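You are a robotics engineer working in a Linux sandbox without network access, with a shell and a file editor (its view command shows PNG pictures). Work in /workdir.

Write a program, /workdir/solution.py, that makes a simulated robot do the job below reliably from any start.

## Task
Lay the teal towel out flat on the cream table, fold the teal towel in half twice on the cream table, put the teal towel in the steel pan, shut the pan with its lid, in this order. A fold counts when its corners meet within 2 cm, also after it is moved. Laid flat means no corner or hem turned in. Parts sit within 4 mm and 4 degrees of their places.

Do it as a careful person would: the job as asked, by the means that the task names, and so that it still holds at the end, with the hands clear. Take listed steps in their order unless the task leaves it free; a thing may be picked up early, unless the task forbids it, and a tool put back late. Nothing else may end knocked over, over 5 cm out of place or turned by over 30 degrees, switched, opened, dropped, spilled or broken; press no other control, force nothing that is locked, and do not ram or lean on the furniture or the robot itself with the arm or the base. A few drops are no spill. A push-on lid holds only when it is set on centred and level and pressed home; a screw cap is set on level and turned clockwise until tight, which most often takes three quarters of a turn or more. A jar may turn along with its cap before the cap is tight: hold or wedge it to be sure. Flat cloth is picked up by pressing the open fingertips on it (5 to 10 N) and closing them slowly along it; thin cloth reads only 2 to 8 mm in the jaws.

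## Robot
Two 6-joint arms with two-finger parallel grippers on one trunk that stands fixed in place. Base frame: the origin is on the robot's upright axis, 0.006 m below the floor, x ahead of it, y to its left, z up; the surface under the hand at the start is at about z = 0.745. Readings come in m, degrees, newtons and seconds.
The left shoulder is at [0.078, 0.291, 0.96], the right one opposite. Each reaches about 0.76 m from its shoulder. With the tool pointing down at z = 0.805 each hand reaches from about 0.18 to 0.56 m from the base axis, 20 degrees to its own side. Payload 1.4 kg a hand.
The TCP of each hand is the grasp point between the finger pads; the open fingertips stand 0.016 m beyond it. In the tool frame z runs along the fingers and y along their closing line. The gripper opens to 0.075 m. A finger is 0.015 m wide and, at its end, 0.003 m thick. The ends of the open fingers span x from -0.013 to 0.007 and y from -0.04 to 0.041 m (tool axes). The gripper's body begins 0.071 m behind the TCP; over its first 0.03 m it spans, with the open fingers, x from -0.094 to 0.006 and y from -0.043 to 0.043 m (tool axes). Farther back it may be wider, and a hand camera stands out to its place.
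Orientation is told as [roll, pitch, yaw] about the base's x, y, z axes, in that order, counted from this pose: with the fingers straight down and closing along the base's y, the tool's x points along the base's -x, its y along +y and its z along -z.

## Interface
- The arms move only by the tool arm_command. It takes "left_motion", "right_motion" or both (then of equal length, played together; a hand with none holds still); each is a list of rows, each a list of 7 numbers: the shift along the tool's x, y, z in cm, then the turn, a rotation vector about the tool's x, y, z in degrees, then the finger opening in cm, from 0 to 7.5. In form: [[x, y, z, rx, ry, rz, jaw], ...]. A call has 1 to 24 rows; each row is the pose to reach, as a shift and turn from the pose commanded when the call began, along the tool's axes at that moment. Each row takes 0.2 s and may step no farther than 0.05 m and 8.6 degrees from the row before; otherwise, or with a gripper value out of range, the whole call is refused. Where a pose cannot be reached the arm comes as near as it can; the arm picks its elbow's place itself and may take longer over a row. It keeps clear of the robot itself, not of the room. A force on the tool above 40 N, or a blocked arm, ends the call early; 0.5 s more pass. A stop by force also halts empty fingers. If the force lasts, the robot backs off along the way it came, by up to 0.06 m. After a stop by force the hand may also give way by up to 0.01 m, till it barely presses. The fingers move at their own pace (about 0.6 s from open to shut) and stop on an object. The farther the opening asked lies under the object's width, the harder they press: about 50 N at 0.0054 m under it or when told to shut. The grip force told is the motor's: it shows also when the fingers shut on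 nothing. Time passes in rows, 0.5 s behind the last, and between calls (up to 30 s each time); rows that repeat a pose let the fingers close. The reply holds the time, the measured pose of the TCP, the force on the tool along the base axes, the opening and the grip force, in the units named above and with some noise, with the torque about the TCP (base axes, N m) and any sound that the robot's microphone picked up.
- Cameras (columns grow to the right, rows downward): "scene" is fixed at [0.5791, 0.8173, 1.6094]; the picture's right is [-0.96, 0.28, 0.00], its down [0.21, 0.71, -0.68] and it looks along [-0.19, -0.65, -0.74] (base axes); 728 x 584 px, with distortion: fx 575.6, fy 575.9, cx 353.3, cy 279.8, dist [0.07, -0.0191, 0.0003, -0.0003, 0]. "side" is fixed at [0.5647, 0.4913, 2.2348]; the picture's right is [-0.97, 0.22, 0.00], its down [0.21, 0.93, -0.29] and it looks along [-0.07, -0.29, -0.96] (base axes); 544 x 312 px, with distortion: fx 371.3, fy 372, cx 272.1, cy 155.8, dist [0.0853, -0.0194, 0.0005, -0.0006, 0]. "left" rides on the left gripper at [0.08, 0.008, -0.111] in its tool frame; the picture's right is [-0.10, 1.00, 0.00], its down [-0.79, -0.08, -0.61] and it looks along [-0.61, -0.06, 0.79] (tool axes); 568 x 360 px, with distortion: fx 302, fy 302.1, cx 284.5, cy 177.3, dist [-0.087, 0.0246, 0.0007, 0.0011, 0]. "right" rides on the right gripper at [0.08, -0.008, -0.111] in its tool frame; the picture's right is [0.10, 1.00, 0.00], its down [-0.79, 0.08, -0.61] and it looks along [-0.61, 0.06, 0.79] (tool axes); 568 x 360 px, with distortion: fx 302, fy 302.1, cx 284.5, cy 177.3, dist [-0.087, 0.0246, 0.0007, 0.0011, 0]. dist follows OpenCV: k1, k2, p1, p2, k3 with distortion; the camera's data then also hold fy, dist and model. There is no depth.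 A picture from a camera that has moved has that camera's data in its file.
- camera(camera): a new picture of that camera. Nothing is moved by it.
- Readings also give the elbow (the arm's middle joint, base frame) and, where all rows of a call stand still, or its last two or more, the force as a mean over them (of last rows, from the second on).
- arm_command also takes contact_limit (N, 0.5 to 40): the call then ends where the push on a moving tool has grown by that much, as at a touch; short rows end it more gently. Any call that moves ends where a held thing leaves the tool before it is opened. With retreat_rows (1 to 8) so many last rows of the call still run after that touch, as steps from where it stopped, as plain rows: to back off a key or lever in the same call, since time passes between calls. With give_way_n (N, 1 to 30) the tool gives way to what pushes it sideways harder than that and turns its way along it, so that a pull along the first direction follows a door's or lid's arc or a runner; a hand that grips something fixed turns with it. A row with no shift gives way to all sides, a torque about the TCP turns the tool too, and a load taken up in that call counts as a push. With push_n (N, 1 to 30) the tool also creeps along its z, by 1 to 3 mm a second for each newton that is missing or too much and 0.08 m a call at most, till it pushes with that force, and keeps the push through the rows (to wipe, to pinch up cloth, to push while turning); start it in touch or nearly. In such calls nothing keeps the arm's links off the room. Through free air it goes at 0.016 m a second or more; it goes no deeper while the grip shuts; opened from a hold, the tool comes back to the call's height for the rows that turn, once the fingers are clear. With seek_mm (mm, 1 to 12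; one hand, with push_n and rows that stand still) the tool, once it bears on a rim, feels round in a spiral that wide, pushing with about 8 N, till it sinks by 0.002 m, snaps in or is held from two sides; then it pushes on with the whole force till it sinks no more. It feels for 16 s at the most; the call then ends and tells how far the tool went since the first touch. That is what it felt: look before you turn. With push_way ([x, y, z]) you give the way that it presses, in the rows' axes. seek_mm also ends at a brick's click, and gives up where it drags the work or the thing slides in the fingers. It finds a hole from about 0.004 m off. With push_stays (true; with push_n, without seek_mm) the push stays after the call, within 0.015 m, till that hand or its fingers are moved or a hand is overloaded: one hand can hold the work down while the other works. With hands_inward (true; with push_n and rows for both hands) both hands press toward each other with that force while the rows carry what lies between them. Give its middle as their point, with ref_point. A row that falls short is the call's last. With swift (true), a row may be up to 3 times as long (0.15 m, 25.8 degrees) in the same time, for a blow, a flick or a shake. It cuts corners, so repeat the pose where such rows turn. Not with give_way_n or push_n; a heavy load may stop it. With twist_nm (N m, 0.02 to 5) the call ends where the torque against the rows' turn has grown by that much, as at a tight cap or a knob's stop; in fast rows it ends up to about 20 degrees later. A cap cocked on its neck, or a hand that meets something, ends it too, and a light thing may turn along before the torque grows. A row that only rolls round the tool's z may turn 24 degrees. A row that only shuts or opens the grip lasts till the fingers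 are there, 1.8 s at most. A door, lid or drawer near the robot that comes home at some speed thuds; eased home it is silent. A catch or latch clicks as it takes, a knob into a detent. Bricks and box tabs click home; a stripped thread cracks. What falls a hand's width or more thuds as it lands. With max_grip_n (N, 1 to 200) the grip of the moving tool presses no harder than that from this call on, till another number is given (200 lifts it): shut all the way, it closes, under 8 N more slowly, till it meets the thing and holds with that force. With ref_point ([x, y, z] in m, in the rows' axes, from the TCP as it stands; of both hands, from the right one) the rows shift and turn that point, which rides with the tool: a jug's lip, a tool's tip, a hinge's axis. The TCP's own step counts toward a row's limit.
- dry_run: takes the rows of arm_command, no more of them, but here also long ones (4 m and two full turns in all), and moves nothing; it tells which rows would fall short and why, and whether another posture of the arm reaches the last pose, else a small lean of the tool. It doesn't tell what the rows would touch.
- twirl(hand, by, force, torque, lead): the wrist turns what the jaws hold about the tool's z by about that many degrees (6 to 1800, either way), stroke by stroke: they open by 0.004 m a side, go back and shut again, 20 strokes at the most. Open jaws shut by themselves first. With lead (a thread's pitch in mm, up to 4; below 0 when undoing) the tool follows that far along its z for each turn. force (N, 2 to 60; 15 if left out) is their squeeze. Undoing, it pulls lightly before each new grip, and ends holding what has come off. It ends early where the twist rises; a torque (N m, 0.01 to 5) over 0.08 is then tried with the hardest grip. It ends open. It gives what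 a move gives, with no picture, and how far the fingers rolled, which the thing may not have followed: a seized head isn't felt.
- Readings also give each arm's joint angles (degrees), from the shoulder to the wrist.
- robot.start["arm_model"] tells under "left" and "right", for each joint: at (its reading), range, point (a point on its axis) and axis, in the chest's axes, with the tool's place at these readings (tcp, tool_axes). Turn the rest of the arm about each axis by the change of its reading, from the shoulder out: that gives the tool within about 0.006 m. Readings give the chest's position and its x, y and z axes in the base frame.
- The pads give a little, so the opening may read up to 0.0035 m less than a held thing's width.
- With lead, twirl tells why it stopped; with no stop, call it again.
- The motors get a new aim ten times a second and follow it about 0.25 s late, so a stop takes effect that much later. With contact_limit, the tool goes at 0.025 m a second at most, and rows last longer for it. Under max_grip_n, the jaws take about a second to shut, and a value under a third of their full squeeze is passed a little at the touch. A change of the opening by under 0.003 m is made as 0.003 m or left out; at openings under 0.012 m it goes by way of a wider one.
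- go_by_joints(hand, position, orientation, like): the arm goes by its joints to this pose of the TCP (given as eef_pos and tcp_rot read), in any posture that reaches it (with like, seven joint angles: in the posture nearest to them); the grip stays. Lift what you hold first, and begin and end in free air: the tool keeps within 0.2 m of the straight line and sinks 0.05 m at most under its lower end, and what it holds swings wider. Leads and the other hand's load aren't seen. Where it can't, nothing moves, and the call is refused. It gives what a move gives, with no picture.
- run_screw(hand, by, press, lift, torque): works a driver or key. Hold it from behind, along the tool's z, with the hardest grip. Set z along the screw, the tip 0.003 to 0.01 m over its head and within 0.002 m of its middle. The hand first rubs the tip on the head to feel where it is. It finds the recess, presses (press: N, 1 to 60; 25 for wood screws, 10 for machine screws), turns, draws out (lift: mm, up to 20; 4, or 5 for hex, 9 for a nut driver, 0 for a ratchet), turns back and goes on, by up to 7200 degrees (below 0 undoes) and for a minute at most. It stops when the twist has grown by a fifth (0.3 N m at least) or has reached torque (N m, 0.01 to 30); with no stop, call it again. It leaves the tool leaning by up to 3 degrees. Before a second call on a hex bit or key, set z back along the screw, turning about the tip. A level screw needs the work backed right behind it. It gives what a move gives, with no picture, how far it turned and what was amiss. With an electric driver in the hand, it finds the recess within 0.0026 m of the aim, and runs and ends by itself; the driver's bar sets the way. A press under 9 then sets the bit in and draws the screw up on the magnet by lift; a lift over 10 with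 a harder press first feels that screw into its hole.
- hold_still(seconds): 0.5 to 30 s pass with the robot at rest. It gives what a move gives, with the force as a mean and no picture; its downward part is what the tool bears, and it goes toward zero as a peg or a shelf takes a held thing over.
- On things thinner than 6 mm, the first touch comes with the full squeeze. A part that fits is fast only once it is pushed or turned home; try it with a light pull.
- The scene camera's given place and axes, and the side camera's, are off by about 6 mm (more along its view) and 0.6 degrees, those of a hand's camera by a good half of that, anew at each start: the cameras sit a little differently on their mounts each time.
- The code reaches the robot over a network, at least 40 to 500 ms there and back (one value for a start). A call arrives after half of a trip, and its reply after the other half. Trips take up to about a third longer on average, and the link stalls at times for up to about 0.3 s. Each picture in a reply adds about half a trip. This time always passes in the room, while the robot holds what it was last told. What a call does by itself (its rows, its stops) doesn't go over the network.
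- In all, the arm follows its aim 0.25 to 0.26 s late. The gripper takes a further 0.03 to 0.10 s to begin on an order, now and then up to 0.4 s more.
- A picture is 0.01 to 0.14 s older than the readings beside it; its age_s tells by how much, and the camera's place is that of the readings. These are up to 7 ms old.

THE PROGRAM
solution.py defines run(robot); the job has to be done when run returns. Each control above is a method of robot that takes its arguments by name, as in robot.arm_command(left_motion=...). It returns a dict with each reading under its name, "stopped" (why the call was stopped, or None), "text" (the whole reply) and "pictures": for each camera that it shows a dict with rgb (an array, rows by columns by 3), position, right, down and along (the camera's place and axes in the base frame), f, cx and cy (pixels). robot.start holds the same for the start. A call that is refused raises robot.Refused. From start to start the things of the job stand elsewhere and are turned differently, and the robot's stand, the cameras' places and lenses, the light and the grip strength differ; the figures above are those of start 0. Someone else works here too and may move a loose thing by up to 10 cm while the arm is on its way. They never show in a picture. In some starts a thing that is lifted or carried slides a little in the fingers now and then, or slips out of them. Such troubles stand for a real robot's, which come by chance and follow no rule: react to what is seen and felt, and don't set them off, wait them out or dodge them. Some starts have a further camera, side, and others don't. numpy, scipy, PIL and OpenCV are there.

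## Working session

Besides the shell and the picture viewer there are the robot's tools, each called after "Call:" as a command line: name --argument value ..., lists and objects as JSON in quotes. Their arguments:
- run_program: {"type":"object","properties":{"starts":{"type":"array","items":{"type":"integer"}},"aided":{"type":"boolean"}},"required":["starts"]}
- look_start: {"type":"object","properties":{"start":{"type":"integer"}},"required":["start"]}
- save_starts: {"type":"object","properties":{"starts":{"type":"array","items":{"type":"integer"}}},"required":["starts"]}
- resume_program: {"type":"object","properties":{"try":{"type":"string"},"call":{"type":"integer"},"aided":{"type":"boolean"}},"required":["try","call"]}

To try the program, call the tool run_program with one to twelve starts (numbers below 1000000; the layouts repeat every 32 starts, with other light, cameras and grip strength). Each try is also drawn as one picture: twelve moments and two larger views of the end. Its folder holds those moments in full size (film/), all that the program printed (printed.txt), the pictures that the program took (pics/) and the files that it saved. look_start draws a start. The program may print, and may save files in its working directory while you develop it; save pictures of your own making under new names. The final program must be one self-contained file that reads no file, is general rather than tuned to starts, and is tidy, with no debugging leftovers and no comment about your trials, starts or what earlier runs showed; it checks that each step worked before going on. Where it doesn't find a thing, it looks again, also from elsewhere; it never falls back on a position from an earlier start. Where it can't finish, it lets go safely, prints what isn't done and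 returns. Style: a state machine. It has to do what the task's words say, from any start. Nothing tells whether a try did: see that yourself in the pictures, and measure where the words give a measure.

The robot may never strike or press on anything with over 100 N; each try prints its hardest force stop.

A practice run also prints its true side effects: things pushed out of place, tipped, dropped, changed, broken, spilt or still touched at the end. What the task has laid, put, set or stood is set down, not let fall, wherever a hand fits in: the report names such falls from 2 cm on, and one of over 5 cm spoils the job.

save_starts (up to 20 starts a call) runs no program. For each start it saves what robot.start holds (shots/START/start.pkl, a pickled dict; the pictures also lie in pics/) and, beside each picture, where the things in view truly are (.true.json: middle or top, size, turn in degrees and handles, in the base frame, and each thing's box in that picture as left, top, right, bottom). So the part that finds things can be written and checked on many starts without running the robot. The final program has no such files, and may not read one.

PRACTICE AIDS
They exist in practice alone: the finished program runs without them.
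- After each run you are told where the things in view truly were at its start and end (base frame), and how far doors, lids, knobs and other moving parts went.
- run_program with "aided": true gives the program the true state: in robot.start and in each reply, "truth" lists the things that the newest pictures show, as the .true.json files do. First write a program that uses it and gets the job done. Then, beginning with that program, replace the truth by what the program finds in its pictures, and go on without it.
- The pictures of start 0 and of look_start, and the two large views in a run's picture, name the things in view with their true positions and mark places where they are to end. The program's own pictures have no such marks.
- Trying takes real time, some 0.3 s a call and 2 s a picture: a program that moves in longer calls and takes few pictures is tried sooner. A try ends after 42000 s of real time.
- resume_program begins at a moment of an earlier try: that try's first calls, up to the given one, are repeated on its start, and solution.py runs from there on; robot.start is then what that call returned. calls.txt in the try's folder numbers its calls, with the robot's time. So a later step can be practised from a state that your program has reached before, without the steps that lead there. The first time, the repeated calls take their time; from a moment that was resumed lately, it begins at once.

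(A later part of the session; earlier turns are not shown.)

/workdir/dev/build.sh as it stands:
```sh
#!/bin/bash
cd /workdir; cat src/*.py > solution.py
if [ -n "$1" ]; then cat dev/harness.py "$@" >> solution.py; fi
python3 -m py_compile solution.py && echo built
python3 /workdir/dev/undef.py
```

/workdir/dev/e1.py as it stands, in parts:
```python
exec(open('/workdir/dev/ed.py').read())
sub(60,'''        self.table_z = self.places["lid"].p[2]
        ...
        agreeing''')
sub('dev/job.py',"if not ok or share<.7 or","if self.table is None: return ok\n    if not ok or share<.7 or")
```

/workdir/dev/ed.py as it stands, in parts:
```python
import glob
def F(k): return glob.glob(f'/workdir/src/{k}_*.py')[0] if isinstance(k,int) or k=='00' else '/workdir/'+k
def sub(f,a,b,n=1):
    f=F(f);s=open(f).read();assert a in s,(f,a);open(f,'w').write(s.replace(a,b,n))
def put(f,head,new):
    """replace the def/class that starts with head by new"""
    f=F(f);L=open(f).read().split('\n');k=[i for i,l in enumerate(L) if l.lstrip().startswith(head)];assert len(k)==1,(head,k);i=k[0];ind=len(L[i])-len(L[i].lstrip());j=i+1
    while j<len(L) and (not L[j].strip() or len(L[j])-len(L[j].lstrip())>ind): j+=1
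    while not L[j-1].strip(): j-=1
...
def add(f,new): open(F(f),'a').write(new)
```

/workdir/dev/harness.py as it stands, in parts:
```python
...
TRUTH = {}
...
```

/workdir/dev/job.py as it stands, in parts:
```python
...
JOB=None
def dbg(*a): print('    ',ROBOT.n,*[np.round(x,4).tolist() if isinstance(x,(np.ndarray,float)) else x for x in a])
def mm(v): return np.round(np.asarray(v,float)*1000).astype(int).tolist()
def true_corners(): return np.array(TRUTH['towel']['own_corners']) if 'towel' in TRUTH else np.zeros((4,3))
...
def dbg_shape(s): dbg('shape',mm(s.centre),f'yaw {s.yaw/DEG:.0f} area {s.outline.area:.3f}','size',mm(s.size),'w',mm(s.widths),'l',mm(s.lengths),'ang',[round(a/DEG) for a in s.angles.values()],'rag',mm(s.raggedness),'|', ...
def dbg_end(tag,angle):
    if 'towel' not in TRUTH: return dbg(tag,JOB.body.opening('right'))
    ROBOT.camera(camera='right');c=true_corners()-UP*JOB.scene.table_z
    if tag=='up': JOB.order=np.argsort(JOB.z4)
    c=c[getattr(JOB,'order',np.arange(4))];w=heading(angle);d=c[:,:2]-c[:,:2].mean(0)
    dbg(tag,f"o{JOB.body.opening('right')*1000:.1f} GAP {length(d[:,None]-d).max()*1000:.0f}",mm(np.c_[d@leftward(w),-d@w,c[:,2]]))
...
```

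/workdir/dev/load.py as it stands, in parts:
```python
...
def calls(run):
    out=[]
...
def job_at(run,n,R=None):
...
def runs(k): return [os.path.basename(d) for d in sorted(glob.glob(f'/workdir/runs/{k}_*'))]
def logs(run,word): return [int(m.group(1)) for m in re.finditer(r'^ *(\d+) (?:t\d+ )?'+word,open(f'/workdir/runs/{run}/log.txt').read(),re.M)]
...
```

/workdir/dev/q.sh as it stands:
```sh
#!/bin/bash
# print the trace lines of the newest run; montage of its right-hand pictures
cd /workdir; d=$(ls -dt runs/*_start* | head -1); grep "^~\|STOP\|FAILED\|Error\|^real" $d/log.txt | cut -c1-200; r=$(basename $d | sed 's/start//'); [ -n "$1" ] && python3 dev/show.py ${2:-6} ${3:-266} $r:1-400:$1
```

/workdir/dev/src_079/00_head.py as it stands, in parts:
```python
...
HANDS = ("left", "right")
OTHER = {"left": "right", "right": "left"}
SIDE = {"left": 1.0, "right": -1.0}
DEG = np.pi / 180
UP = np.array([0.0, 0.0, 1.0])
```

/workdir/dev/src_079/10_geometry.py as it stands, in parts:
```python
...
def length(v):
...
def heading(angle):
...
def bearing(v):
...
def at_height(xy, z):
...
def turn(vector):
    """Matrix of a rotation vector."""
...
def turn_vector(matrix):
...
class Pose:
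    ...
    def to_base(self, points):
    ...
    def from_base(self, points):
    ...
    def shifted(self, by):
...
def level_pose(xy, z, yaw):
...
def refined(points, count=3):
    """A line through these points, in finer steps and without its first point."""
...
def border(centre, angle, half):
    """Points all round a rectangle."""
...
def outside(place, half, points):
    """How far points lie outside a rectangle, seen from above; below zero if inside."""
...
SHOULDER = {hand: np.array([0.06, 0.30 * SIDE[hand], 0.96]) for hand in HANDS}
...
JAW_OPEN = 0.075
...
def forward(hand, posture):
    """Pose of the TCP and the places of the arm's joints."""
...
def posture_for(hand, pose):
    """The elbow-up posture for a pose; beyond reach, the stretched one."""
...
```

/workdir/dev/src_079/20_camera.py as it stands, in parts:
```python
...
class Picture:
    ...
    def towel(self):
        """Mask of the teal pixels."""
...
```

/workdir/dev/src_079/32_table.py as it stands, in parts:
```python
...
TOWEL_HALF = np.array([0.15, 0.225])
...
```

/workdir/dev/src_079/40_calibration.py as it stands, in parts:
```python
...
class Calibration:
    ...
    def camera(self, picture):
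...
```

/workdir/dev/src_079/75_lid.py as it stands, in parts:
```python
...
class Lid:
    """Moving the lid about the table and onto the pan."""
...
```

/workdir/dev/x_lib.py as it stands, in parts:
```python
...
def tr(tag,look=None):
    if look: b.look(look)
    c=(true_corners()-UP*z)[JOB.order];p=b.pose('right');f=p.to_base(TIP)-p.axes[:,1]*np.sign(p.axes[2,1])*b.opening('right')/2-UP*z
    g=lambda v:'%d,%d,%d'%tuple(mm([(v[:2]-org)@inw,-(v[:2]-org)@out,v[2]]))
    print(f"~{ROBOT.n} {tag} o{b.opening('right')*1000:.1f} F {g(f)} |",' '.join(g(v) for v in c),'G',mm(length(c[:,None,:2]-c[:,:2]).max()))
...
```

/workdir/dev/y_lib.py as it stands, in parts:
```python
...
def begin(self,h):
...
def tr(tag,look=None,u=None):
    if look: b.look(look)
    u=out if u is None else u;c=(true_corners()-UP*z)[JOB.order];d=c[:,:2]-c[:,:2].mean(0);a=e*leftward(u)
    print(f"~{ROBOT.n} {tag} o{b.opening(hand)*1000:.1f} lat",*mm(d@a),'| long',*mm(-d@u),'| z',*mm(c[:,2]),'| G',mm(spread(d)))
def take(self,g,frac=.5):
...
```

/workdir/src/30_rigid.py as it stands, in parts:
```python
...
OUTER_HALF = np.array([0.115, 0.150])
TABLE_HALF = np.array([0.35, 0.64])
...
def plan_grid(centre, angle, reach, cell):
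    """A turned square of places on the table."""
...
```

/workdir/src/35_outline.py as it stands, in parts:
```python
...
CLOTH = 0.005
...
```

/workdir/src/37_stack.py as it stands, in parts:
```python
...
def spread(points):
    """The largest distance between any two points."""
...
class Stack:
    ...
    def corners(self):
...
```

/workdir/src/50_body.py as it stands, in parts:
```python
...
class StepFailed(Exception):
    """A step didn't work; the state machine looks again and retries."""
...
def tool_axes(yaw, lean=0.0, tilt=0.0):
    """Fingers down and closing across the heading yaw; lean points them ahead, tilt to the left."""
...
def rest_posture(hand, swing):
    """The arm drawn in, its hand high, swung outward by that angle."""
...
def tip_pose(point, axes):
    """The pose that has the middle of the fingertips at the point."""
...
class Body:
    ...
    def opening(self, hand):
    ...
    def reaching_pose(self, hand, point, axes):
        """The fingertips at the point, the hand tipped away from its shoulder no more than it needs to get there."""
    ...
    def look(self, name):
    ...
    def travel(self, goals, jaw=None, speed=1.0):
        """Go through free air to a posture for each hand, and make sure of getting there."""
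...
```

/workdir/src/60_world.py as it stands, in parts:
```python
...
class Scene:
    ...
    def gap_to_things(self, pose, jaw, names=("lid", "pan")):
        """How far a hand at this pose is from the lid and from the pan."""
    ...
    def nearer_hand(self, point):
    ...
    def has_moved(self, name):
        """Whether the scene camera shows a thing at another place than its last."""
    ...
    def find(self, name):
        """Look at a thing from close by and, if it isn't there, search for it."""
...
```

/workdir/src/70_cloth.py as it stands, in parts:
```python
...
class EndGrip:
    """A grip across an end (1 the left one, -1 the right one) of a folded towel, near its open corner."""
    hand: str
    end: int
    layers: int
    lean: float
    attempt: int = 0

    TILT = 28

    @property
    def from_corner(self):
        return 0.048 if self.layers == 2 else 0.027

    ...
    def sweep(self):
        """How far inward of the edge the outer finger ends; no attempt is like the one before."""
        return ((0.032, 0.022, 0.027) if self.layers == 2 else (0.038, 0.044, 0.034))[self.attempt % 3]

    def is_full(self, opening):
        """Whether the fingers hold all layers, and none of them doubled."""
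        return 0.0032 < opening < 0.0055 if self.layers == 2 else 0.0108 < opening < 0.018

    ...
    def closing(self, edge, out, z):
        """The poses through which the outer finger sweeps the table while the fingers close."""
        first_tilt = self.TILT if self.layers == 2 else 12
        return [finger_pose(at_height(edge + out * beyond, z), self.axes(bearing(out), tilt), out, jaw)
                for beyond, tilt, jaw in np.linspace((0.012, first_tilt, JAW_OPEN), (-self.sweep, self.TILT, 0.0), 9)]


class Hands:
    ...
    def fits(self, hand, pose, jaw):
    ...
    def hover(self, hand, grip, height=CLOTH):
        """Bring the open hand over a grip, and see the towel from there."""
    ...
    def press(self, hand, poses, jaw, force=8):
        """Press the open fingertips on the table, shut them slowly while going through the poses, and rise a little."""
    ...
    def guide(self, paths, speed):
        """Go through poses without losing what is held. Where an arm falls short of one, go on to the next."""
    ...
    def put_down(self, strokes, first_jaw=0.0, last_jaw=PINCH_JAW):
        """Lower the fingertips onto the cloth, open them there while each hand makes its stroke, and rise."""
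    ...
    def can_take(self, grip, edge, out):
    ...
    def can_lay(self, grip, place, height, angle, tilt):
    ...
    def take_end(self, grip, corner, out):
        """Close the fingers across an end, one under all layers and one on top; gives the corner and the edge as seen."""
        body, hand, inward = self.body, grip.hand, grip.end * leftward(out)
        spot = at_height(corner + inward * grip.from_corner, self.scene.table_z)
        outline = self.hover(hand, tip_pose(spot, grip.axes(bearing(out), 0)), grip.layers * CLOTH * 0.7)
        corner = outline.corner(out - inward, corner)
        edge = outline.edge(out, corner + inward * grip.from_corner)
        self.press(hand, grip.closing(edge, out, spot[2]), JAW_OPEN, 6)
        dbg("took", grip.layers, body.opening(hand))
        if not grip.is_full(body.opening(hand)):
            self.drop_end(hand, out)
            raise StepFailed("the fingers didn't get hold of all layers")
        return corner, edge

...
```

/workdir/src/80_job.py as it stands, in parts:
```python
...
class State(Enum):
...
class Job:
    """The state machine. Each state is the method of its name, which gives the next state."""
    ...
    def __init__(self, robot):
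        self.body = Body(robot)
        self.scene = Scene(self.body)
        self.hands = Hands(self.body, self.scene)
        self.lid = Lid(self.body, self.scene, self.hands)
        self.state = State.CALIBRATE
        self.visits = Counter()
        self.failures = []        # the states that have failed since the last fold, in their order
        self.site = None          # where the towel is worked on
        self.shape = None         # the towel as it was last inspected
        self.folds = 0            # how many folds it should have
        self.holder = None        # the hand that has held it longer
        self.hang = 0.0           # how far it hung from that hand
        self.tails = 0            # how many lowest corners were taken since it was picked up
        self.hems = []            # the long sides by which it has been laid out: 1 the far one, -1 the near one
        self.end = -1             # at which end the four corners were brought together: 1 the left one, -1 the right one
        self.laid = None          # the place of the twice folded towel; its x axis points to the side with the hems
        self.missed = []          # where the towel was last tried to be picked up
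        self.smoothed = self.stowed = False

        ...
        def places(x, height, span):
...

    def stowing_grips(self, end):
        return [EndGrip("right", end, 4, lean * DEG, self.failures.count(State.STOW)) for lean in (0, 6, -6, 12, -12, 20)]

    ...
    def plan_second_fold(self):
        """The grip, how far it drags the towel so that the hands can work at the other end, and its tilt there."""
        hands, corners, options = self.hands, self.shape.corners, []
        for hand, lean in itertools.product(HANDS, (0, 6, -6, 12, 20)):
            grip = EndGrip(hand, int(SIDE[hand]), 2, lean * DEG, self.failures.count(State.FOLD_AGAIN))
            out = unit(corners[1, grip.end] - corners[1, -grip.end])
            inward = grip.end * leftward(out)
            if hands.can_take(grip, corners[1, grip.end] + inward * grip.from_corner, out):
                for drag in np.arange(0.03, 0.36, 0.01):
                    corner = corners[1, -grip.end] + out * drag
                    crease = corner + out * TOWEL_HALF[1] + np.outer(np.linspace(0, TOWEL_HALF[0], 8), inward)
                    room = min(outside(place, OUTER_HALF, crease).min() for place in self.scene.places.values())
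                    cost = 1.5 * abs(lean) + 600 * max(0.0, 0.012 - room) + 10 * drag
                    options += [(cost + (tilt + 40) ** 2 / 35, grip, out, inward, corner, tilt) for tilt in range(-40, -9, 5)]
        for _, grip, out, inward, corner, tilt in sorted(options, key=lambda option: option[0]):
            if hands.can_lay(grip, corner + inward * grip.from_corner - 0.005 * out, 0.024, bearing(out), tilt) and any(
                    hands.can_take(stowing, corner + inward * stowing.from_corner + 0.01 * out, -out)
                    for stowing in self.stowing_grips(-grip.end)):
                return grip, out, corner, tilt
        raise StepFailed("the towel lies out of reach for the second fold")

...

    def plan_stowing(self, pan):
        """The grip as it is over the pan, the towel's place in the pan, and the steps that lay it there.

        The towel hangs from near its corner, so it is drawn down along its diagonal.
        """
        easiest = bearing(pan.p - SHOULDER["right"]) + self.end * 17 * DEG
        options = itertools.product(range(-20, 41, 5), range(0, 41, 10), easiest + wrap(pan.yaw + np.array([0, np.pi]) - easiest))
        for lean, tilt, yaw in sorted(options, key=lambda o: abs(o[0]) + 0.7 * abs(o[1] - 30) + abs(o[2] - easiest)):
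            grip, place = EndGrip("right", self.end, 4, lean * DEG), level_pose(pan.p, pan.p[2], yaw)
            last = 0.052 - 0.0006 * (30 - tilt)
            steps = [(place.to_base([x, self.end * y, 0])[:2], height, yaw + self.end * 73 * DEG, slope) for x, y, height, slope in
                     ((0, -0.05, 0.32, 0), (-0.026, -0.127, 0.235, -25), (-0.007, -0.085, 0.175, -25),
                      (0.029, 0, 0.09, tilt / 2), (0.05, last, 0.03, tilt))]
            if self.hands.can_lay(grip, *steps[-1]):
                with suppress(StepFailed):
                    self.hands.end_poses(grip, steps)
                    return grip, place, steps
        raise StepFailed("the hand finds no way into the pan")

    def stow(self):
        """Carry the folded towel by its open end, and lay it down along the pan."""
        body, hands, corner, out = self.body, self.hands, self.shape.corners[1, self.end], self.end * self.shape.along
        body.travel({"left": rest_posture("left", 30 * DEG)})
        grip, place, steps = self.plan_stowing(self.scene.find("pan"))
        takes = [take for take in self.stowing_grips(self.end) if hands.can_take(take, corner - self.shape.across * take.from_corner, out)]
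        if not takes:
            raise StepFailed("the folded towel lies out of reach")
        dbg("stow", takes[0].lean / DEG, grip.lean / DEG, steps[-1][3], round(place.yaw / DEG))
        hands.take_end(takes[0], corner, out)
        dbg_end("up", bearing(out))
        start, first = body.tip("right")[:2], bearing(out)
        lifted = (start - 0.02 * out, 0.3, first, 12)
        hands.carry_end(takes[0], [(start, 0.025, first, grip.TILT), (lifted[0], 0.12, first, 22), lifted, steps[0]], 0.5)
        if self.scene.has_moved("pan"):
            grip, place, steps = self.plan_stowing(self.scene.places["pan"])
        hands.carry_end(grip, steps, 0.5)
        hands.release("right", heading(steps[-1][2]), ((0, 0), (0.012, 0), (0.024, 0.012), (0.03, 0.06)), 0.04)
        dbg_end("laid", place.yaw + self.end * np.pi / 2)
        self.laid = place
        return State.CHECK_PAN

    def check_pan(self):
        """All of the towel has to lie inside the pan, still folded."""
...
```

```bash
cd /workdir; sed -n 122,135p src/10_geometry.py; cat > dev/t73.py <<'E'
exec(open('/workdir/dev/load.py').read())
C=calls(sys.argv[1]);h=sys.argv[2]
for n in map(int,sys.argv[3:]):
    r=C[n][2];T=[t for t in r['truth'] if 'towel' in t['name']][0];p=np.array(r[h+'_eef_pos'])
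    print(n,(p*1000).round(),[(1000*(np.array(c)-[p[0],p[1],.731])).round().astype(int).tolist() for c in T['corners']+[T['centre']]])
E
python3 dev/t73.py 090_start8 left 16 19 21 23;python3 dev/t73.py 088_start8 left 54 56 58 60 63; python3 dev/t73.py 087_start8 left 19 22 24; cat dev/load.py | tail -40 | cut -c1-200
```

```text
# Balls (x, y, z, radius) that fill the hand, in the tool's axes.
HAND_BALLS = np.array([
    [-0.006, 0, -0.005, 0.016], [-0.018, 0, -0.035, 0.028], [-0.025, 0, -0.075, 0.036],
    [-0.063, 0, -0.080, 0.036], [-0.044, 0.045, -0.078, 0.028], [-0.044, -0.045, -0.078, 0.028],
    [-0.044, 0, -0.120, 0.036], [-0.044, 0, -0.166, 0.042], [0.005, 0, -0.125, 0.016],
    [0.040, 0, -0.120, 0.016], [0.082, 0, -0.115, 0.026]])
FINGER = np.array([[0.009, -0.003, 0.018], [0.009, 0.006, 0.018], [-0.015, -0.003, 0.018], [-0.075, -0.003, -0.06],
                   [-0.004, -0.003, -0.072], [-0.004, 0.029, -0.072], [-0.004, 0.033, -0.055], [-0.075, 0.033, -0.06]])
PALM = np.array([[-0.094, -0.065, -0.101], [0.002, 0.065, -0.059]])
DECK = np.array([[-0.08, -0.452, 0.80], [0.162, 0.452, 0.88]])
MAST = np.array([[-0.03, -0.03, 0.88], [0.03, 0.03, 1.45]])


def forward(hand, posture):
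def rpose(d,h): return Pose(np.array(d[h+'_eef_pos']),Rotation.from_euler('xyz',d[h+'_tcp_rot'],degrees=True).as_matrix()@TOOL_DOWN)
def calls(run):
    out=[]
    with open(f'/workdir/runs/{run}/calls.pkl','rb') as f:
        while True:
            try: out.append(pickle.load(f))
            except EOFError: return out
def decode(r):
    r=dict(r);r['pictures']={k:dict(v,rgb=cv2.imdecode(v['rgb'],1)) for k,v in r['pictures'].items()};return r
class Replay:
    class Refused(Exception):pass
    def __init__(s,run):
        s.c=calls(run);s.n=0;s.truth={};s.start=s.get(0)
    def get(s,n):
        r=decode(s.c[n][2])
        for x in r.get('truth') or []: s.truth[x['name'].split()[-1]]=x
        return r
    def __getattr__(s,name):
        def call(**kw):
            s.n+=1;assert s.c[s.n][0]==name,(s.n,name);return s.get(s.n)
        return call
def picture_at(R,b,n):
    k=n
    while 'left_eef_pos' not in R.c[k][2]:k-=1
    b.readings=R.c[k][2];R.n=n-1;p=b.look(R.c[n][1]['camera']);p.n=n;p.readings=b.readings;return p
import io,zlib,os,re
def snaps(run):
    out={}
    with open(f'/workdir/runs/{run}/snaps.pkl','rb') as f:
        while True:
            try:n,b=pickle.load(f);out[n]=b
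            except EOFError:return out
class _U(pickle.Unpickler):
    def persistent_load(s,k): return s.R if k=='ROBOT' else globals()[k]
def job_at(run,n,R=None):
    S=snaps(run);k=max(x for x in S if x<=n);u=_U(io.BytesIO(zlib.decompress(S[k])));u.R=R or Replay(run);u.R.n=k;return u.load(),u.R
def runs(k): return [os.path.basename(d) for d in sorted(glob.glob(f'/workdir/runs/{k}_*'))]
def logs(run,word): return [int(m.group(1)) for m in re.finditer(r'^ *(\d+) (?:t\d+ )?'+word,open(f'/workdir/runs/{run}/log.txt').read(),re.M)]
def pics(R,b,lo,hi): return [picture_at(R,b,n) for n in range(lo,hi+1) if R.c[n][0]=='camera']
dbg=dbg_lid=dbg_shape=dbg_end=lambda *a:NoneTraceback (most recent call last):
  File "/workdir/dev/t73.py", line 4, in <module>
    r=C[n][2];T=[t for t in r['truth'] if 'towel' in t['name']][0];p=np.array(r[h+'_eef_pos'])
                                                                              ~^^^^^^^^^^^^^^
KeyError: 'left_eef_pos'
Traceback (most recent call last):
  File "/workdir/dev/t73.py", line 4, in <module>
    r=C[n][2];T=[t for t in r['truth'] if 'towel' in t['name']][0];p=np.array(r[h+'_eef_pos'])
                                                                              ~^^^^^^^^^^^^^^
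KeyError: 'left_eef_pos'
Traceback (most recent call last):
  File "/workdir/dev/t73.py", line 4, in <module>
    r=C[n][2];T=[t for t in r['truth'] if 'towel' in t['name']][0];p=np.array(r[h+'_eef_pos'])
                                                                              ~^^^^^^^^^^^^^^
KeyError: 'left_eef_pos'
```

```bash
cd /workdir; sed -i "s/p=np.array(r\[h+'_eef_pos'\])/p=np.array(r.get(h+'_eef_pos') or C[n-1][2][h+'_eef_pos'])/" dev/t73.py; python3 dev/t73.py 090_start8 left 16 19 21 23;python3 dev/t73.py 088_start8 left 54 56 58 60 63; python3 dev/t73.py 087_start8 left 19 22 24
```

```text
16 [452. 103. 766.] [[-99, -23, 10], [19, -26, 42], [26, 183, 7], [-115, 193, 3], [-45, 84, 14]]
19 [ 345.  326. 1037.] [[-93, 27, 211], [-15, -40, 222], [58, 33, 161], [-69, 87, 127], [-21, 27, 215]]
21 [352. 183. 856.] [[-100, 62, 17], [17, -25, 141], [52, 92, 4], [-73, 162, 3], [-31, 54, 52]]
23 [468. 101. 764.] [[-169, 154, 16], [-88, -45, 6], [19, -26, 41], [-28, 181, 3], [-68, 69, 15]]
54 [ 328.  279. 1029.] [[-74, 14, 178], [0, -57, 210], [71, 9, 143], [-44, 76, 96], [-12, 17, 197]]
56 [321. 296. 938.] [[-89, 55, 52], [-2, -40, 112], [54, 31, 47], [-61, 110, 29], [-22, 32, 111]]
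58 [384. 190. 844.] [[-54, -23, 45], [11, -11, 139], [16, 136, 11], [-123, 165, 9], [-48, 66, 46]]
60 [453.  77. 763.] [[-144, 191, 20], [-95, -11, 3], [19, -16, 43], [-5, 193, 9], [-59, 92, 20]]
63 [453.  79. 841.] [[-99, -15, 3], [13, -24, 28], [3, 184, 9], [-145, 190, 18], [-59, 90, 18]]
19 [ 341.  297. 1044.] [[-100, 27, 220], [22, -29, 324], [45, 35, 178], [-78, 97, 151], [-29, 34, 232]]
22 [451. 108. 764.] [[-153, 170, 21], [-61, -16, 14], [23, -23, 40], [-10, 174, 20], [-60, 79, 20]]
24 [453. 107. 843.] [[-156, 173, 18], [-70, -18, 13], [26, -21, 21], [-13, 179, 19], [-63, 80, 20]]
```

```bash
cd /workdir; cp -r src dev/src_082; cat src/35_outline.py | sed -n 60,119p; sed -n 1,40p src/75_lid.py; grep -n "def refined" -A8 src/10_geometry.py; grep -n "^TIP\|^TOWEL_HALF\|^CLOTH\|^FINGERTIP" src/*.py
```

```text
        ahead = ahead[(np.abs(aside) < 0.01) & (np.abs(ahead) < 0.06)]
        if len(ahead) < 20:
            raise StepFailed("the towel isn't where it was expected")
        return near + out * np.sort(ahead)[-5]


class Shape:
    """An outline taken as a rectangle. Its corners go by (1 far or -1 near, 1 left or -1 right)."""

    def __init__(self, outline, yaw):
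        self.outline = outline
        centre, size, angle = cv2.minAreaRect((1000 * outline.cells).astype(np.float32))
        self.centre, self.size = np.array(centre) / 1000, np.sort(size) / 1000
        self.yaw = yaw + wrap((angle + 90 * (size[0] > size[1])) * DEG - yaw, np.pi)
        self.across, self.along = heading(self.yaw), leftward(heading(self.yaw))
        self.corners = {(i, j): outline.corner(i * self.across + j * self.along)
                        for i, j in ((1, 1), (-1, 1), (-1, -1), (1, -1))}
        self.angles = {key: outline.angle_at(corner) for key, corner in self.corners.items()}
        ring = np.array(list(self.corners.values()))
        following = np.roll(ring, -1, axis=0)
        self.widths, self.lengths = length(following - ring).reshape(2, 2).T
        self.raggedness = np.percentile(segment_distance(outline.rim[:, None], ring, following).min(axis=1), 99)

    def is_neat(self, folds):
        """Whether this is the towel lying flat, after so many folds. Only the far corners are then its own."""
        widths, lengths, area, bluntness, raggedness = (
            ((0.278, 0.32), (0.425, 0.475), 0.124, 122 * DEG, 0.018),
            ((0.105, 0.175), (0.42, 0.475), 0.06, 132 * DEG, 0.025),
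            ((0.115, 0.18), (0.19, 0.25), 0.028, 145 * DEG, 0.025))[folds]
        own = [angle for (side, _), angle in self.angles.items() if side == 1 or not folds]
        return (widths[0] < min(self.widths) and self.size[0] < widths[1] and self.outline.area > area
                and lengths[0] < min(self.lengths) and self.size[1] < lengths[1]
                and max(own) < bluntness and self.raggedness < raggedness)

    def open_hem(self, tried):
        """The long side (1 far, -1 near) that lies best spread out, with both its corners free; None if neither.

        A side counts as worse for each time that it has been tried.
        """
        blunt = (58 if self.outline.area > 0.12 else 36) * DEG

        def flaw(side):
            span = length(self.corners[side, 1] - self.corners[side, -1])
            return max(abs(span - 0.44) / 0.05, *(abs(self.angles[side, j] - 92 * DEG) / blunt for j in (1, -1)))

        sides = [side for side in (-1, 1) if flaw(side) < 1 and tried.count(side) < 2 and self.outline.area > 0.085]
        return min(sides, key=lambda side: flaw(side) + 0.6 * tried.count(side), default=None)


def hem_contrast(picture, z, start, end):
    """How clearly a hem that lies on other cloth shows, roughly along this line."""
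    cloth = np.where(cv2.erode(picture.towel, disc(2)) > 0, picture.grey, np.float32(np.nan))
    share, across = np.linspace(0, 1, 50)[:, None, None], leftward(unit(end - start))
    best = 0.0
    for slant in np.arange(-0.03, 0.031, 0.002):
        aside = np.arange(-0.04, 0.04, 0.001)[:, None] + slant * (share - 0.5)
        strip = sample(cloth, picture.project(at_height(start + share * (end - start) + aside * across, z)), np.nan)
        dips = np.nan_to_num(np.clip(strip[:, :-6] + strip[:, 6:] - 2 * strip[:, 3:-3], -0.25, 0.25))
        best = max(best, dips.mean(axis=0).max())
    return best


# ---------------------------------------------------------------- handling the lid

@dataclass
class LidMove:
    """One hand takes the lid by its knob with this grip and sets it down at the goal."""
    cost: float
    hand: str
    grip: Pose
    goal: Pose


class Lid:
    """Moving the lid about the table and onto the pan."""

    KNOB_HEIGHT, LIP_HEIGHT, LOW, HIGH = 0.032, 0.008, 0.023, 0.085
    KNOB_WIDTHS = (0.022, 0.036)

    def __init__(self, body, scene, hands):
        self.body, self.scene, self.hands = body, scene, hands
        self.held = None        # the lid's pose in the hand
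        self.taken_from = None  # where it lay when it was picked up

    def knob_pose(self, place, yaw, lean):
        return Pose(place.p + UP * self.KNOB_HEIGHT, tool_axes(place.yaw + yaw * DEG, lean * DEG))

    def grips(self, place):
        """How awkward each grip (hand, yaw on the lid, lean; in degrees) is that can be made at a place."""
        found = {}
        for hand, yaw, lean in itertools.product(HANDS, range(0, 360, 15), range(0, 49, 8)):
            pose = self.knob_pose(place, yaw, lean)
            if (all(self.body.reaches(hand, pose.shifted(UP * rise), 5 * DEG) for rise in (-0.01, 0.04))
                    and self.scene.gap_to_things(pose, JAW_OPEN, ["pan"]) > 0.008):
                sway, roll = np.abs(posture_for(hand, pose)[4:])
                found[hand, yaw, lean] = lean * DEG + 0.5 * sway + 0.1 * roll
        return found

    def plan(self, place, goal, here, there):
        """The easiest move between two places with these grips; a half turn of the lid makes no difference."""
93:def refined(points, count=3):
94-    """A line through these points, in finer steps and without its first point."""
95-    return np.vstack([np.linspace(a, b, count + 1)[1:] for a, b in zip(points, points[1:])])
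96-
97-
98-def border(centre, angle, half):
99-    """Points all round a rectangle."""
100-    return refined(rectangle(centre, angle, half)[[0, 1, 2, 3, 0]], 10)
101-
src/10_geometry.py:115:FINGERTIP = 0.016
src/10_geometry.py:116:TIP = np.array([-0.003, 0.0, FINGERTIP])
src/32_table.py:5:TOWEL_HALF = np.array([0.15, 0.225])
src/35_outline.py:5:CLOTH = 0.005
src/40_calibration.py:5:TIP_CORNERS = np.array([[0.006, 0.039, FINGERTIP], [0.006, -0.039, FINGERTIP]])
```

```bash
cd /workdir; cat > src/72_bundle.py <<'E'


# ---------------------------------------------------------------- handling the twice folded towel

@dataclass
class CornerGrip:
    """The fingers squeeze the open corner from both sides into a ridge, which keeps its layers together.

    The x axis of the towel's place points to the hems; the corner is at the left end (1) or at the right one (-1).
    """
    hand: str
    end: int
    facing: int  # 1 if the hand faces the way in which the corner points, else -1
    lean: float  # degrees

    def angle(self, place):
        return place.yaw + self.end * np.pi / 4

    def corner(self, place):
        return place.to_base(np.r_[TOWEL_HALF / 2 * [1, self.end], 0])

    def axes(self, angle, more_lean=0.0):
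        return tool_axes(angle + np.pi * (self.facing < 0), self.facing * (self.lean + more_lean) * DEG)

    def pose(self, place, depth=0.033):
        return tip_pose(self.corner(place) - at_height(depth * heading(self.angle(place)), 0), self.axes(self.angle(place)))


class Bundle:
    """Carrying the twice folded towel."""

    # The fingertips on their way down to a place: across, along, height, and their lean and twist in degrees.
    # The last pull goes across, or else the corner next to the hand would stay tucked under.
    LANDING = np.array([(-0.02, -0.06, 0.3, 20, 13), (-0.025, -0.045, 0.235, 20, 13), (-0.03, -0.025, 0.17, 20, 13),
                        (-0.035, 0.02, 0.11, 10, 13), (-0.025, 0.055, 0.06, 0, 13), (0.015, 0.083, 0.033, 0, 8),
                        (0.06, 0.093, 0.015, 0, 0)])
    LIFTING = np.array([(0.052, 0.089, 0.02, 0, 0), (0.052, 0.08, 0.06, 5, 0), (0.025, 0.05, 0.15, 10, 0), (0, 0.02, 0.28, 20, 0)])
    FULL, RELEASE_JAW = 0.0098, 0.055

    def __init__(self, body, scene, hands):
        self.body, self.scene, self.hands = body, scene, hands

    def grips(self, hand, end, place):
        """The most upright grip that can be made facing either way."""
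        for facing in (1, -1):
            options = (CornerGrip(hand, end, facing, lean) for lean in sorted(range(-20, 31, 5), key=abs))
            yield from itertools.islice((grip for grip in options if self.hands.fits(hand, grip.pose(place), JAW_OPEN)), 1)

    def poses(self, grip, place, rows):
        return [self.body.reaching_pose(grip.hand, place.to_base([x, grip.end * y, z]),
                                        grip.axes(grip.angle(place) + grip.end * twist * DEG, lean))
                for x, y, z, lean, twist in rows]

    def landing(self, grip, goal):
        """How far the hand has to depart from the best way of laying the towel down there, and its poses."""
        for lean in sorted(range(-50, 51, 5), key=lambda lean: abs(lean - 5)):
            with suppress(StepFailed):
                rows = self.LANDING + [0, 0, 0, lean, 0]
                last = self.poses(grip, goal, rows[-1:])[0]
                if self.scene.gap_to_things(last.shifted(-0.012 * UP), self.RELEASE_JAW) > 0.004:
                    departure = length(turn_vector(grip.pose(goal).axes.T @ last.axes)) / DEG
                    return departure + abs(grip.lean), self.poses(grip, goal, np.vstack([rows[:1], refined(rows)]))
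        return np.inf, None

    def plan(self, grips, goals):
        """The easiest pair of a grip and a goal, with the poses that lay the towel down; None if there is none."""
        options = [(*self.landing(grip, goal), grip, goal) for grip, goal in itertools.product(grips, goals)]
        cost, poses, grip, goal = min(options, key=lambda option: option[0], default=(np.inf,) * 4)
        return (grip, goal, poses) if cost < 75 else None

    def places_in_pan(self):
        pan = self.scene.places["pan"]
        return [level_pose(pan.p, pan.p[2], pan.yaw + half_turn) for half_turn in (0, np.pi)]

    def plan_relay(self, end, place):
        """A plan for one hand to lay the towel where the other can take it to the pan."""
        scene = self.scene
        taker = scene.nearer_hand(scene.places["pan"].p)
        grips = list(self.grips(OTHER[taker], end, place))
        goals = [level_pose(spot, scene.table_z, place.yaw + twist * DEG)
                 for spot in plan_grid((0.42, 0.1), 0, 0.2, 0.03).reshape(-1, 2) for twist in (-30, 0, 30)]
        for goal in sorted(goals, key=lambda goal: length(goal.p - SHOULDER[taker]) + 0.1 * abs(goal.yaw - place.yaw)):
            rim = border(goal.p, goal.yaw, TOWEL_HALF / 2)
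            room = min(outside(thing, OUTER_HALF, rim).min() for thing in scene.places.values())
            if min(room, -outside(scene.table, TABLE_HALF, rim).max(), rim[:, 0].min() - 0.22) > 0.04:
                plan = self.plan(grips, [goal])
                if plan and self.plan(self.grips(taker, end, goal), self.places_in_pan()):
                    return plan
        raise StepFailed("the folded towel lies out of reach")

    def take(self, grip, place):
        """Get hold of all four layers, and lift the towel."""
        hands, out = self.hands, heading(grip.angle(place))
        for depth in (0.033, 0.036, 0.039):
            expected = grip.corner(place)[:2]
            corner = hands.hover(grip.hand, grip.pose(place), 2.5 * CLOTH).corner(out, expected)
            place = place.shifted(at_height(corner - expected, 0))
            hands.press(grip.hand, [grip.pose(place, depth)] * 13, JAW_OPEN, 4)
            dbg_end("took", grip, place)
            if self.body.opening(grip.hand) > self.FULL:
                return place
            hands.put_down({grip.hand: np.zeros(2)}, 0.01, JAW_OPEN)
        raise StepFailed("the fingers didn't get hold of all layers")

    def lift(self, grip, place, over):
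        """Raise the towel from its place, and swing it to that pose."""
        poses = self.poses(grip, place, refined(self.LIFTING))
        postures = np.linspace(posture_for(grip.hand, poses[-1]), posture_for(grip.hand, over), 10)[1:]
        self.hands.guide({grip.hand: poses + [forward(grip.hand, posture)[0] for posture in postures]}, 0.4)

    def lay(self, hand, poses, first_opening):
        self.hands.guide({hand: poses}, 0.4)
        lost = self.body.opening(hand) < first_opening - 0.0018
        dbg("laid", first_opening, self.body.opening(hand))
        self.hands.put_down({hand: np.zeros(2)}, 0.01, self.RELEASE_JAW)
        if lost:
            raise StepFailed("a layer slipped out of the fingers")
E
cat > /tmp/e.py <<'E'
exec(open('/workdir/dev/ed.py').read())
put(80,'def stowing_grips','')
put(80,'def plan_stowing','')
put(80,'def stow','''
    def stow(self):
        """Carry the folded towel by its open corner into the pan, or first to where that can be done from."""
        body, scene, bundle = self.body, self.scene, self.bundle
        place = level_pose(self.shape.corners[1, self.end], scene.table_z, self.shape.yaw)
        place = place.shifted(-place.axes[:, :2] @ (TOWEL_HALF / 2 * [1, self.end]))
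        direct = bundle.plan(bundle.grips(scene.nearer_hand(scene.find("pan").p), self.end, place), bundle.places_in_pan())
        grip, goal, poses = direct or bundle.plan_relay(self.end, place)
        dbg("stow", bool(direct), grip, mm(goal.p), round(goal.yaw / DEG), round(bundle.landing(grip, goal)[0]))
        body.travel({OTHER[grip.hand]: rest_posture(OTHER[grip.hand], 30 * DEG)})
        place = bundle.take(grip, place)
        opening, self.folds = body.opening(grip.hand), 0
        bundle.lift(grip, place, poses[0])
        if direct and scene.has_moved("pan"):
            direct = bundle.plan([grip], bundle.places_in_pan())
            if direct is None:
                raise StepFailed("the pan has been moved")
            _, goal, poses = direct
        bundle.lay(grip.hand, poses, opening)
        dbg_end("off", grip, goal)
        self.laid, self.folds = goal, 2
        return State.CHECK_PAN if direct else State.INSPECT
''')
sub(80,"        self.lid = Lid(","        self.bundle = Bundle(self.body, self.scene, self.hands)\n        self.lid = Lid(")
sub(80,"""                    options += [(cost + (tilt + 40) ** 2 / 35, grip, out, inward, corner, tilt) for tilt in range(-40, -9, 5)]
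        for _, grip, out, inward, corner, tilt in sorted(options, key=lambda option: option[0]):
            if hands.can_lay(grip, corner + inward * grip.from_corner - 0.005 * out, 0.024, bearing(out), tilt) and any(
                    hands.can_take(stowing, corner + inward * stowing.from_corner + 0.01 * out, -out)
                    for stowing in self.stowing_grips(-grip.end)):
""","""                    options += [(cost + (tilt + 40) ** 2 / 35 + 20 * (taker != stower), grip, out, inward, corner, tilt, taker)
                                for tilt in range(-40, -9, 5) for taker in HANDS]
        for _, grip, out, inward, corner, tilt, taker in sorted(options, key=lambda option: option[0]):
            place = level_pose(corner + TOWEL_HALF / 2 @ [inward, out] - 0.01 * out, self.scene.table_z, bearing(-inward))
            if (hands.can_lay(grip, corner + inward * grip.from_corner - 0.005 * out, 0.024, bearing(out), tilt)
                    and any(self.bundle.grips(taker, -grip.end, place))):
""")
sub(80,"""self.shape.corners, []
        for hand, lean""","""self.shape.corners, []
        stower = self.scene.nearer_hand(self.scene.places["pan"].p)
        for hand, lean""")
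sub(80,"EndGrip(hand, int(SIDE[hand]), 2, lean","EndGrip(hand, int(SIDE[hand]), lean")
sub(70,"    layers: int\n","")
sub(70,"return 0.048 if self.layers == 2 else 0.027","return 0.048")
sub(70,"((0.032, 0.022, 0.027) if self.layers == 2 else (0.038, 0.044, 0.034))","(0.032, 0.022, 0.027)")
sub(70," if self.layers == 2 else 0.0108 < opening < 0.018","")
sub(70,"        first_tilt = self.TILT if self.layers == 2 else 12\n","")
sub(70,"first_tilt","self.TILT")
sub(70,"grip.layers * CLOTH * 0.7","1.4 * CLOTH")
put('dev/job.py','def dbg_end','''
def dbg_end(tag,grip,place):
    o=f"o{JOB.body.opening(grip.hand)*1000:.1f}"
    if 'towel' not in TRUTH: return dbg(tag,o)
    ROBOT.camera(camera=grip.hand);c=place.from_base(true_corners())*[1,grip.end,1];c=c[np.argsort(c[:,2])];d=c-np.r_[c[:,:2].mean(0),0]
    dbg(tag,o,f"GAP {spread(d[:,:2])*1000:.0f}",mm(d),*([mm(place.from_base(np.array(TRUTH['towel']['corners']))*[1,grip.end,1]),mm(TRUTH['towel']['top_z']-place.p[2])] if tag=='off' else []))
''')
E
python3 /tmp/e.py; cat > dev/var.py <<'E'
MAX_T=9000;STOP_AT=('grab','fetch_lid')
def tweak(j): j.bundle=Bundle(j.body,j.scene,j.hands)
E
dev/build.sh dev/var.py dev/snap.py dev/job.py
cat > dev/t74.py <<'E'
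exec(open('/workdir/dev/load.py').read())
import time
for k in sys.argv[1:]:
 for run in runs(k):
    R=None
    for n in logs(run,'STOW')[:1]:
        j,R=job_at(run,n,R);B=Bundle(j.body,j.scene,j.hands);S=j.scene;t=time.time()
        place = level_pose(j.shape.corners[1, j.end], S.table_z, j.shape.yaw);place = place.shifted(-place.axes[:, :2] @ (TOWEL_HALF / 2 * [1, j.end]))
        d=B.plan(B.grips(S.nearer_hand(S.places['pan'].p),j.end,place),B.places_in_pan())
        try:
            g,goal,_=d or B.plan_relay(j.end,place);o=f"{bool(d)} {g.hand} f{g.facing} l{g.lean} cost {B.landing(g,goal)[0]:.0f} goal {goal.p[:2].round(2)} {goal.yaw/DEG:.0f}"
            if not d: g,G,_=B.plan(B.grips('right',j.end,goal),B.places_in_pan());o+=f" then f{g.facing} l{g.lean} {B.landing(g,G)[0]:.0f} {G.yaw/DEG:.0f}"
        except StepFailed as e:o=e
        print(run,n,j.end,place.p[:2].round(2),o,f'{time.time()-t:.1f}s')
E
python3 dev/t74.py 079 082
```

```text
built
undefined set() set() unused set()
079_start1 559 -1 [0.4  0.19] False left f1 l0 cost 5 goal [0.37 0.05] -3 then f-1 l0 5 -156 0.3s
079_start10 280 -1 [0.41 0.14] False left f1 l0 cost 20 goal [ 0.37 -0.04] -4 then f-1 l0 5 132 0.1s
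079_start11 1199 -1 [0.39 0.08] True right f-1 l0 cost 5 goal [ 0.41 -0.47] -140 0.1s
079_start15 277 -1 [0.4  0.15] False left f1 l0 cost 26 goal [ 0.37 -0.07] -4 then f-1 l0 5 117 0.2s
079_start17 265 -1 [0.4 0.2] False left f1 l0 cost 14 goal [ 0.37 -0.01] -4 then f-1 l0 5 136 0.2s
079_start19 257 -1 [0.4  0.17] False left f1 l0 cost 17 goal [ 0.37 -0.01] -1 then f-1 l0 5 -107 0.3s
079_start20 452 -1 [0.4  0.19] False left f1 l0 cost 5 goal [0.34 0.08] -2 then f-1 l0 5 -179 0.3s
079_start22 257 -1 [0.39 0.18] False left f1 l0 cost 26 goal [ 0.34 -0.1 ] 0 then f-1 l0 5 149 0.2s
079_start3 251 -1 [0.39 0.19] False left f1 l0 cost 5 goal [0.34 0.05] 1 then f-1 l0 5 -95 0.3s
079_start4 769 -1 [0.39 0.17] False left f1 l0 cost 5 goal [0.34 0.02] -1 then f-1 l0 5 -153 0.3s
079_start5 240 -1 [0.4  0.16] True right f-1 l0 cost 5 goal [ 0.37 -0.37] -85 0.1s
082_start12 310 1 [ 0.38 -0.04] True right f1 l10 cost 15 goal [ 0.5  -0.32] -63 0.1s
082_start13 326 1 [ 0.39 -0.21] True right f1 l0 cost 15 goal [ 0.39 -0.52] -78 0.1s
082_start27 824 -1 [0.41 0.18] False left f1 l0 cost 20 goal [ 0.37 -0.04] -5 then f-1 l0 5 -180 0.3s
082_start52 406 1 [ 0.41 -0.22] True right f1 l0 cost 15 goal [ 0.24 -0.56] -44 0.0s
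082_start6 495 -1 [0.39 0.22] False left f1 l0 cost 11 goal [ 0.34 -0.01] -1 then f-1 l0 5 -168 0.3s
082_start8 244 -1 [0.4  0.19] False left f1 l0 cost 11 goal [0.37 0.02] -3 then f-1 l0 5 -179 0.3s
082_start9 387 1 [ 0.39 -0.21] True right f1 l0 cost 15 goal [ 0.09 -0.54] -156 0.1s
```

Call:
resume_program --try "082_start8" --call 244 --aided true

```text
start 8: the program ran to its end; ended at 481 s after 27 calls; force stops 0; side effects: none; picture: runs/091_start8/film.png
truly, at the start (base frame, m): teal towel middle [0.359, 0.004, 0.754], its own corners [[0.449, 0.057, 0.735], [0.354, -0.08, 0.734], [0.424, -0.041, 0.757], [0.253, 0.111, 0.734]], 25% lying open; cream table top [0.524, 0.01, 0.731], turned -84.0 degrees; steel pan top [0.532, -0.296, 0.735], turned 1.0 degrees; steel pan middle [0.532, -0.296, 0.761], turned 1.0 degrees; clear pan lid middle [0.536, 0.352, 0.751], turned 111.0 degrees
truly, at the end (base frame, m): teal towel middle [0.359, -0.006, 0.749], its own corners [[0.432, -0.114, 0.747], [0.425, -0.108, 0.741], [0.424, -0.104, 0.735], [0.433, -0.098, 0.753]], 23% lying open; cream table top [0.524, 0.01, 0.731], turned -84.0 degrees; steel pan top [0.532, -0.296, 0.735], turned 1.0 degrees; steel pan middle [0.532, -0.296, 0.761], turned 1.0 degrees; clear pan lid middle [0.401, 0.514, 0.751], turned 96.0 degrees
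```

```bash
cd /workdir; cut -c1-210 runs/091_start8/log.txt | grep -v locate; python3 dev/show.py 6 250 091_8:1-200:rc
```

```text
1 t428 STOW 
     3 stow False CornerGrip(hand='left', end=-1, facing=1, lean=0) [370, 20, 730] -3 11
     16 took o11.0 GAP 17 [[-2, 1, 15], [-1, 0, 25], [6, 6, 41], [-3, -8, 45]]
     20 laid 0.011 0.0108
     23 off o55.4 GAP 16 [[-5, -2, 5], [-3, 2, 11], [4, 8, 17], [4, -8, 23]] [[-44, 118, 15], [68, 131, 17], [55, -65, 26], [-92, -72, 12]] 46
23 t473 INSPECT 
     27 shape [351, -11] yaw 0 area 0.030 size [158, 226] w [142, 105] l [220, 203] ang [110, 123, 106, 103] rag 26 | GAP 16 [[-5, 2, 5], [-4, -2, 11], [4, -8, 17], [5, 8, 23]] at [428, -106]
27 stop at grab
real 97 cpu 2
```

```bash
cd /workdir; python3 dev/show.py 3 500 091_8:22-27:rlsz; python3 dev/t73.py 091_start8 left 17 18 19 20 22
```

```text
17 [ 367.  119. 1027.] [[-94, 25, 210], [-18, -37, 211], [59, 23, 142], [-65, 85, 110], [-21, 28, 202]]
18 [ 351.   91. 1036.] [[-90, 29, 215], [-18, -37, 220], [64, 21, 150], [-57, 87, 116], [-17, 28, 210]]
19 [342. -30. 818.] [[-92, 73, 6], [16, -24, 96], [74, 115, 6], [-45, 194, 6], [-19, 76, 31]]
20 [418. -79. 768.] [[-86, -13, 15], [20, -20, 47], [8, 162, 6], [-137, 177, 12], [-57, 76, 19]]
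22 [421. -76. 839.] [[-100, -20, 14], [11, -38, 16], [7, 158, 25], [-140, 172, 11], [-62, 70, 18]]
```

View /workdir/dev/t.png

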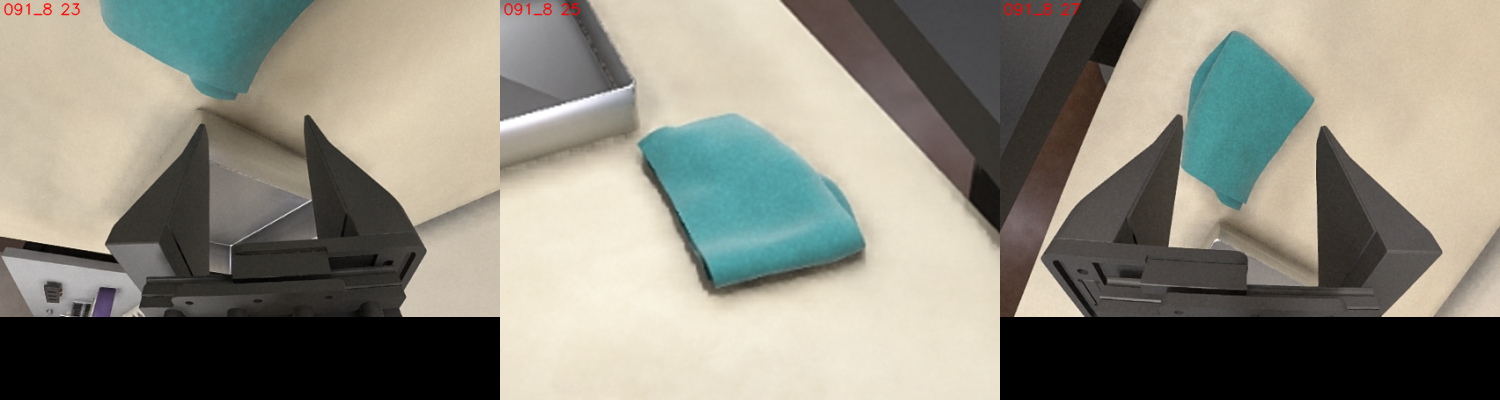

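```bash
cd /workdir; cat > dev/y4.py <<'E'
def poses(g,place,rows): return [b.reaching_pose(g.hand,place.to_base([x,g.end*y,h]),turn(place.axes@[-g.end*back*DEG,side*DEG,0])@g.axes(g.angle(place)+g.end*tw*DEG)) for x,y,h,side,back,tw in refined(np.array(rows,float))]
def quad(tag,place):
    b.look('scene');T=TRUTH['towel'];c=place.from_base(np.array(T['corners']))*[1,e,1];c=c[np.argsort((bearing(c-c.mean(0))+.3)%(2*np.pi))]
    print(f"~{ROBOT.n} {tag} o{b.opening(hand)*1000:.1f}",*['%d,%d,%d'%tuple(v) for v in mm(c)],'sides',*mm(length(c[:,:2]-np.roll(c,-1,0)[:,:2])),'h',mm(T['top_z']-z),mm(T['centre'][2]-z))
def _stow(self):
    begin(self,'left');B=Bundle(b,S,H)
    place = level_pose(self.shape.corners[1, e], z, self.shape.yaw);place = place.shifted(-place.axes[:, :2] @ (TOWEL_HALF / 2 * [1, e]))
    g=next(B.grips(hand,e,place));place=B.take(g,place);quad('took',place)
    P=[(-.02,-.06,.3),(-.025,-.045,.235),(-.035,-.01,.17),(-.055,.06,.11),(-.02,.075,.085),(.03,.085,.055),(.065,.093,.015)]
    for side,back in ((0,0),(25,0),(25,25),(45,10),(0,30)):
        rows=[p+(side*s,back*s,0) for p,s in zip(P,(1,1,1,1,1,.7,0))]
        H.guide({hand:poses(g,place,[(.052,.089,.02,0,0,0),(.052,.08,.06,0,0,0),(.025,.05,.15,side/2,back/2,0),(0,.02,.28,side,back,0),rows[0]])},.4);quad(f'hang {side} {back}',place)
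        H.guide({hand:poses(g,place,rows[:4])},.4);b.look('scene');H.guide({hand:poses(g,place,rows[3:])},.4);quad('   laid',place)
    H.put_down({hand:np.zeros(2)},.01,.055);tr(' off');quad('off',place)
    return State.INSPECT
Job.stow=_stow
E
dev/build.sh dev/snap.py dev/job.py dev/y_lib.py dev/y4.py
```

```text
built
undefined set() set() unused {'squeeze', 'fly', 'flat', 'fly2', 'corner_frame', 'take'}
```

Call:
resume_program --try "082_start8" --call 244 --aided true

```text
start 8: the program ran to its end; ended at 534 s after 54 calls; force stops 0; side effects: none; picture: runs/092_start8/film.png
truly, at the start (base frame, m): teal towel middle [0.359, 0.004, 0.754], its own corners [[0.449, 0.057, 0.735], [0.354, -0.08, 0.734], [0.424, -0.041, 0.757], [0.253, 0.111, 0.734]], 25% lying open; cream table top [0.524, 0.01, 0.731], turned -84.0 degrees; steel pan top [0.532, -0.296, 0.735], turned 1.0 degrees; steel pan middle [0.532, -0.296, 0.761], turned 1.0 degrees; clear pan lid middle [0.536, 0.352, 0.751], turned 111.0 degrees
truly, at the end (base frame, m): teal towel middle [0.375, 0.156, 0.748], its own corners [[0.474, 0.075, 0.771], [0.47, 0.091, 0.755], [0.429, 0.054, 0.735], [0.467, 0.086, 0.781]], 24% lying open; cream table top [0.524, 0.01, 0.731], turned -84.0 degrees; steel pan top [0.532, -0.296, 0.735], turned 1.0 degrees; steel pan middle [0.532, -0.296, 0.761], turned 1.0 degrees; clear pan lid middle [0.401, 0.514, 0.751], turned 96.0 degrees
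```

```bash
cd /workdir; dev/q.sh sz 6 250
```

```text
~17 took o10.8 83,106,40 -35,111,10 -66,-103,4 76,-102,9 sides 118 216 141 208 h 55 15
~19 hang 0 0 o10.8 19,-87,176 -3,-30,326 -124,-78,239 -105,-147,146 sides 61 131 72 138 h 337 230
~23    laid o10.8 87,117,44 -19,143,9 -125,-38,13 15,-69,4 sides 109 210 143 200 h 58 20
~26 hang 25 0 o10.6 -5,-33,328 -120,-64,222 -124,-137,129 12,-110,156 sides 119 73 139 80 h 337 227
~30    laid o9.6 75,113,40 -12,138,18 -142,-32,17 -11,-87,4 sides 90 215 143 218 h 56 18
~33 hang 25 25 o9.1 -10,-22,315 -124,-57,211 -123,-132,121 11,-104,158 sides 119 75 137 85 h 326 220
~37    laid o8.6 82,112,43 -8,144,4 -136,-29,19 -5,-85,6 sides 96 215 143 215 h 57 18
~40 hang 45 10 o8.6 29,-101,150 -35,-17,231 -112,-77,178 -103,-141,114 sides 105 98 65 138 h 331 214
~44    laid o7.9 78,112,42 -27,140,10 -124,-55,14 16,-89,7 sides 109 218 145 210 h 55 17
~47 hang 0 30 o7.4 -9,-19,312 -110,-39,203 -114,-118,113 21,-106,155 sides 103 79 136 92 h 324 211
~51    laid o7.4 83,110,40 -19,140,9 -127,-48,12 11,-90,16 sides 107 217 145 213 h 55 17
~53  off o55.4 lat -30 10 14 6 | long 24 -15 1 -9 | z 5 24 41 50 | G 55
~54 off o55.4 83,111,41 -36,149,9 -121,-51,11 22,-79,13 sides 125 218 146 199 h 55 18
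real 352 cpu 1
```

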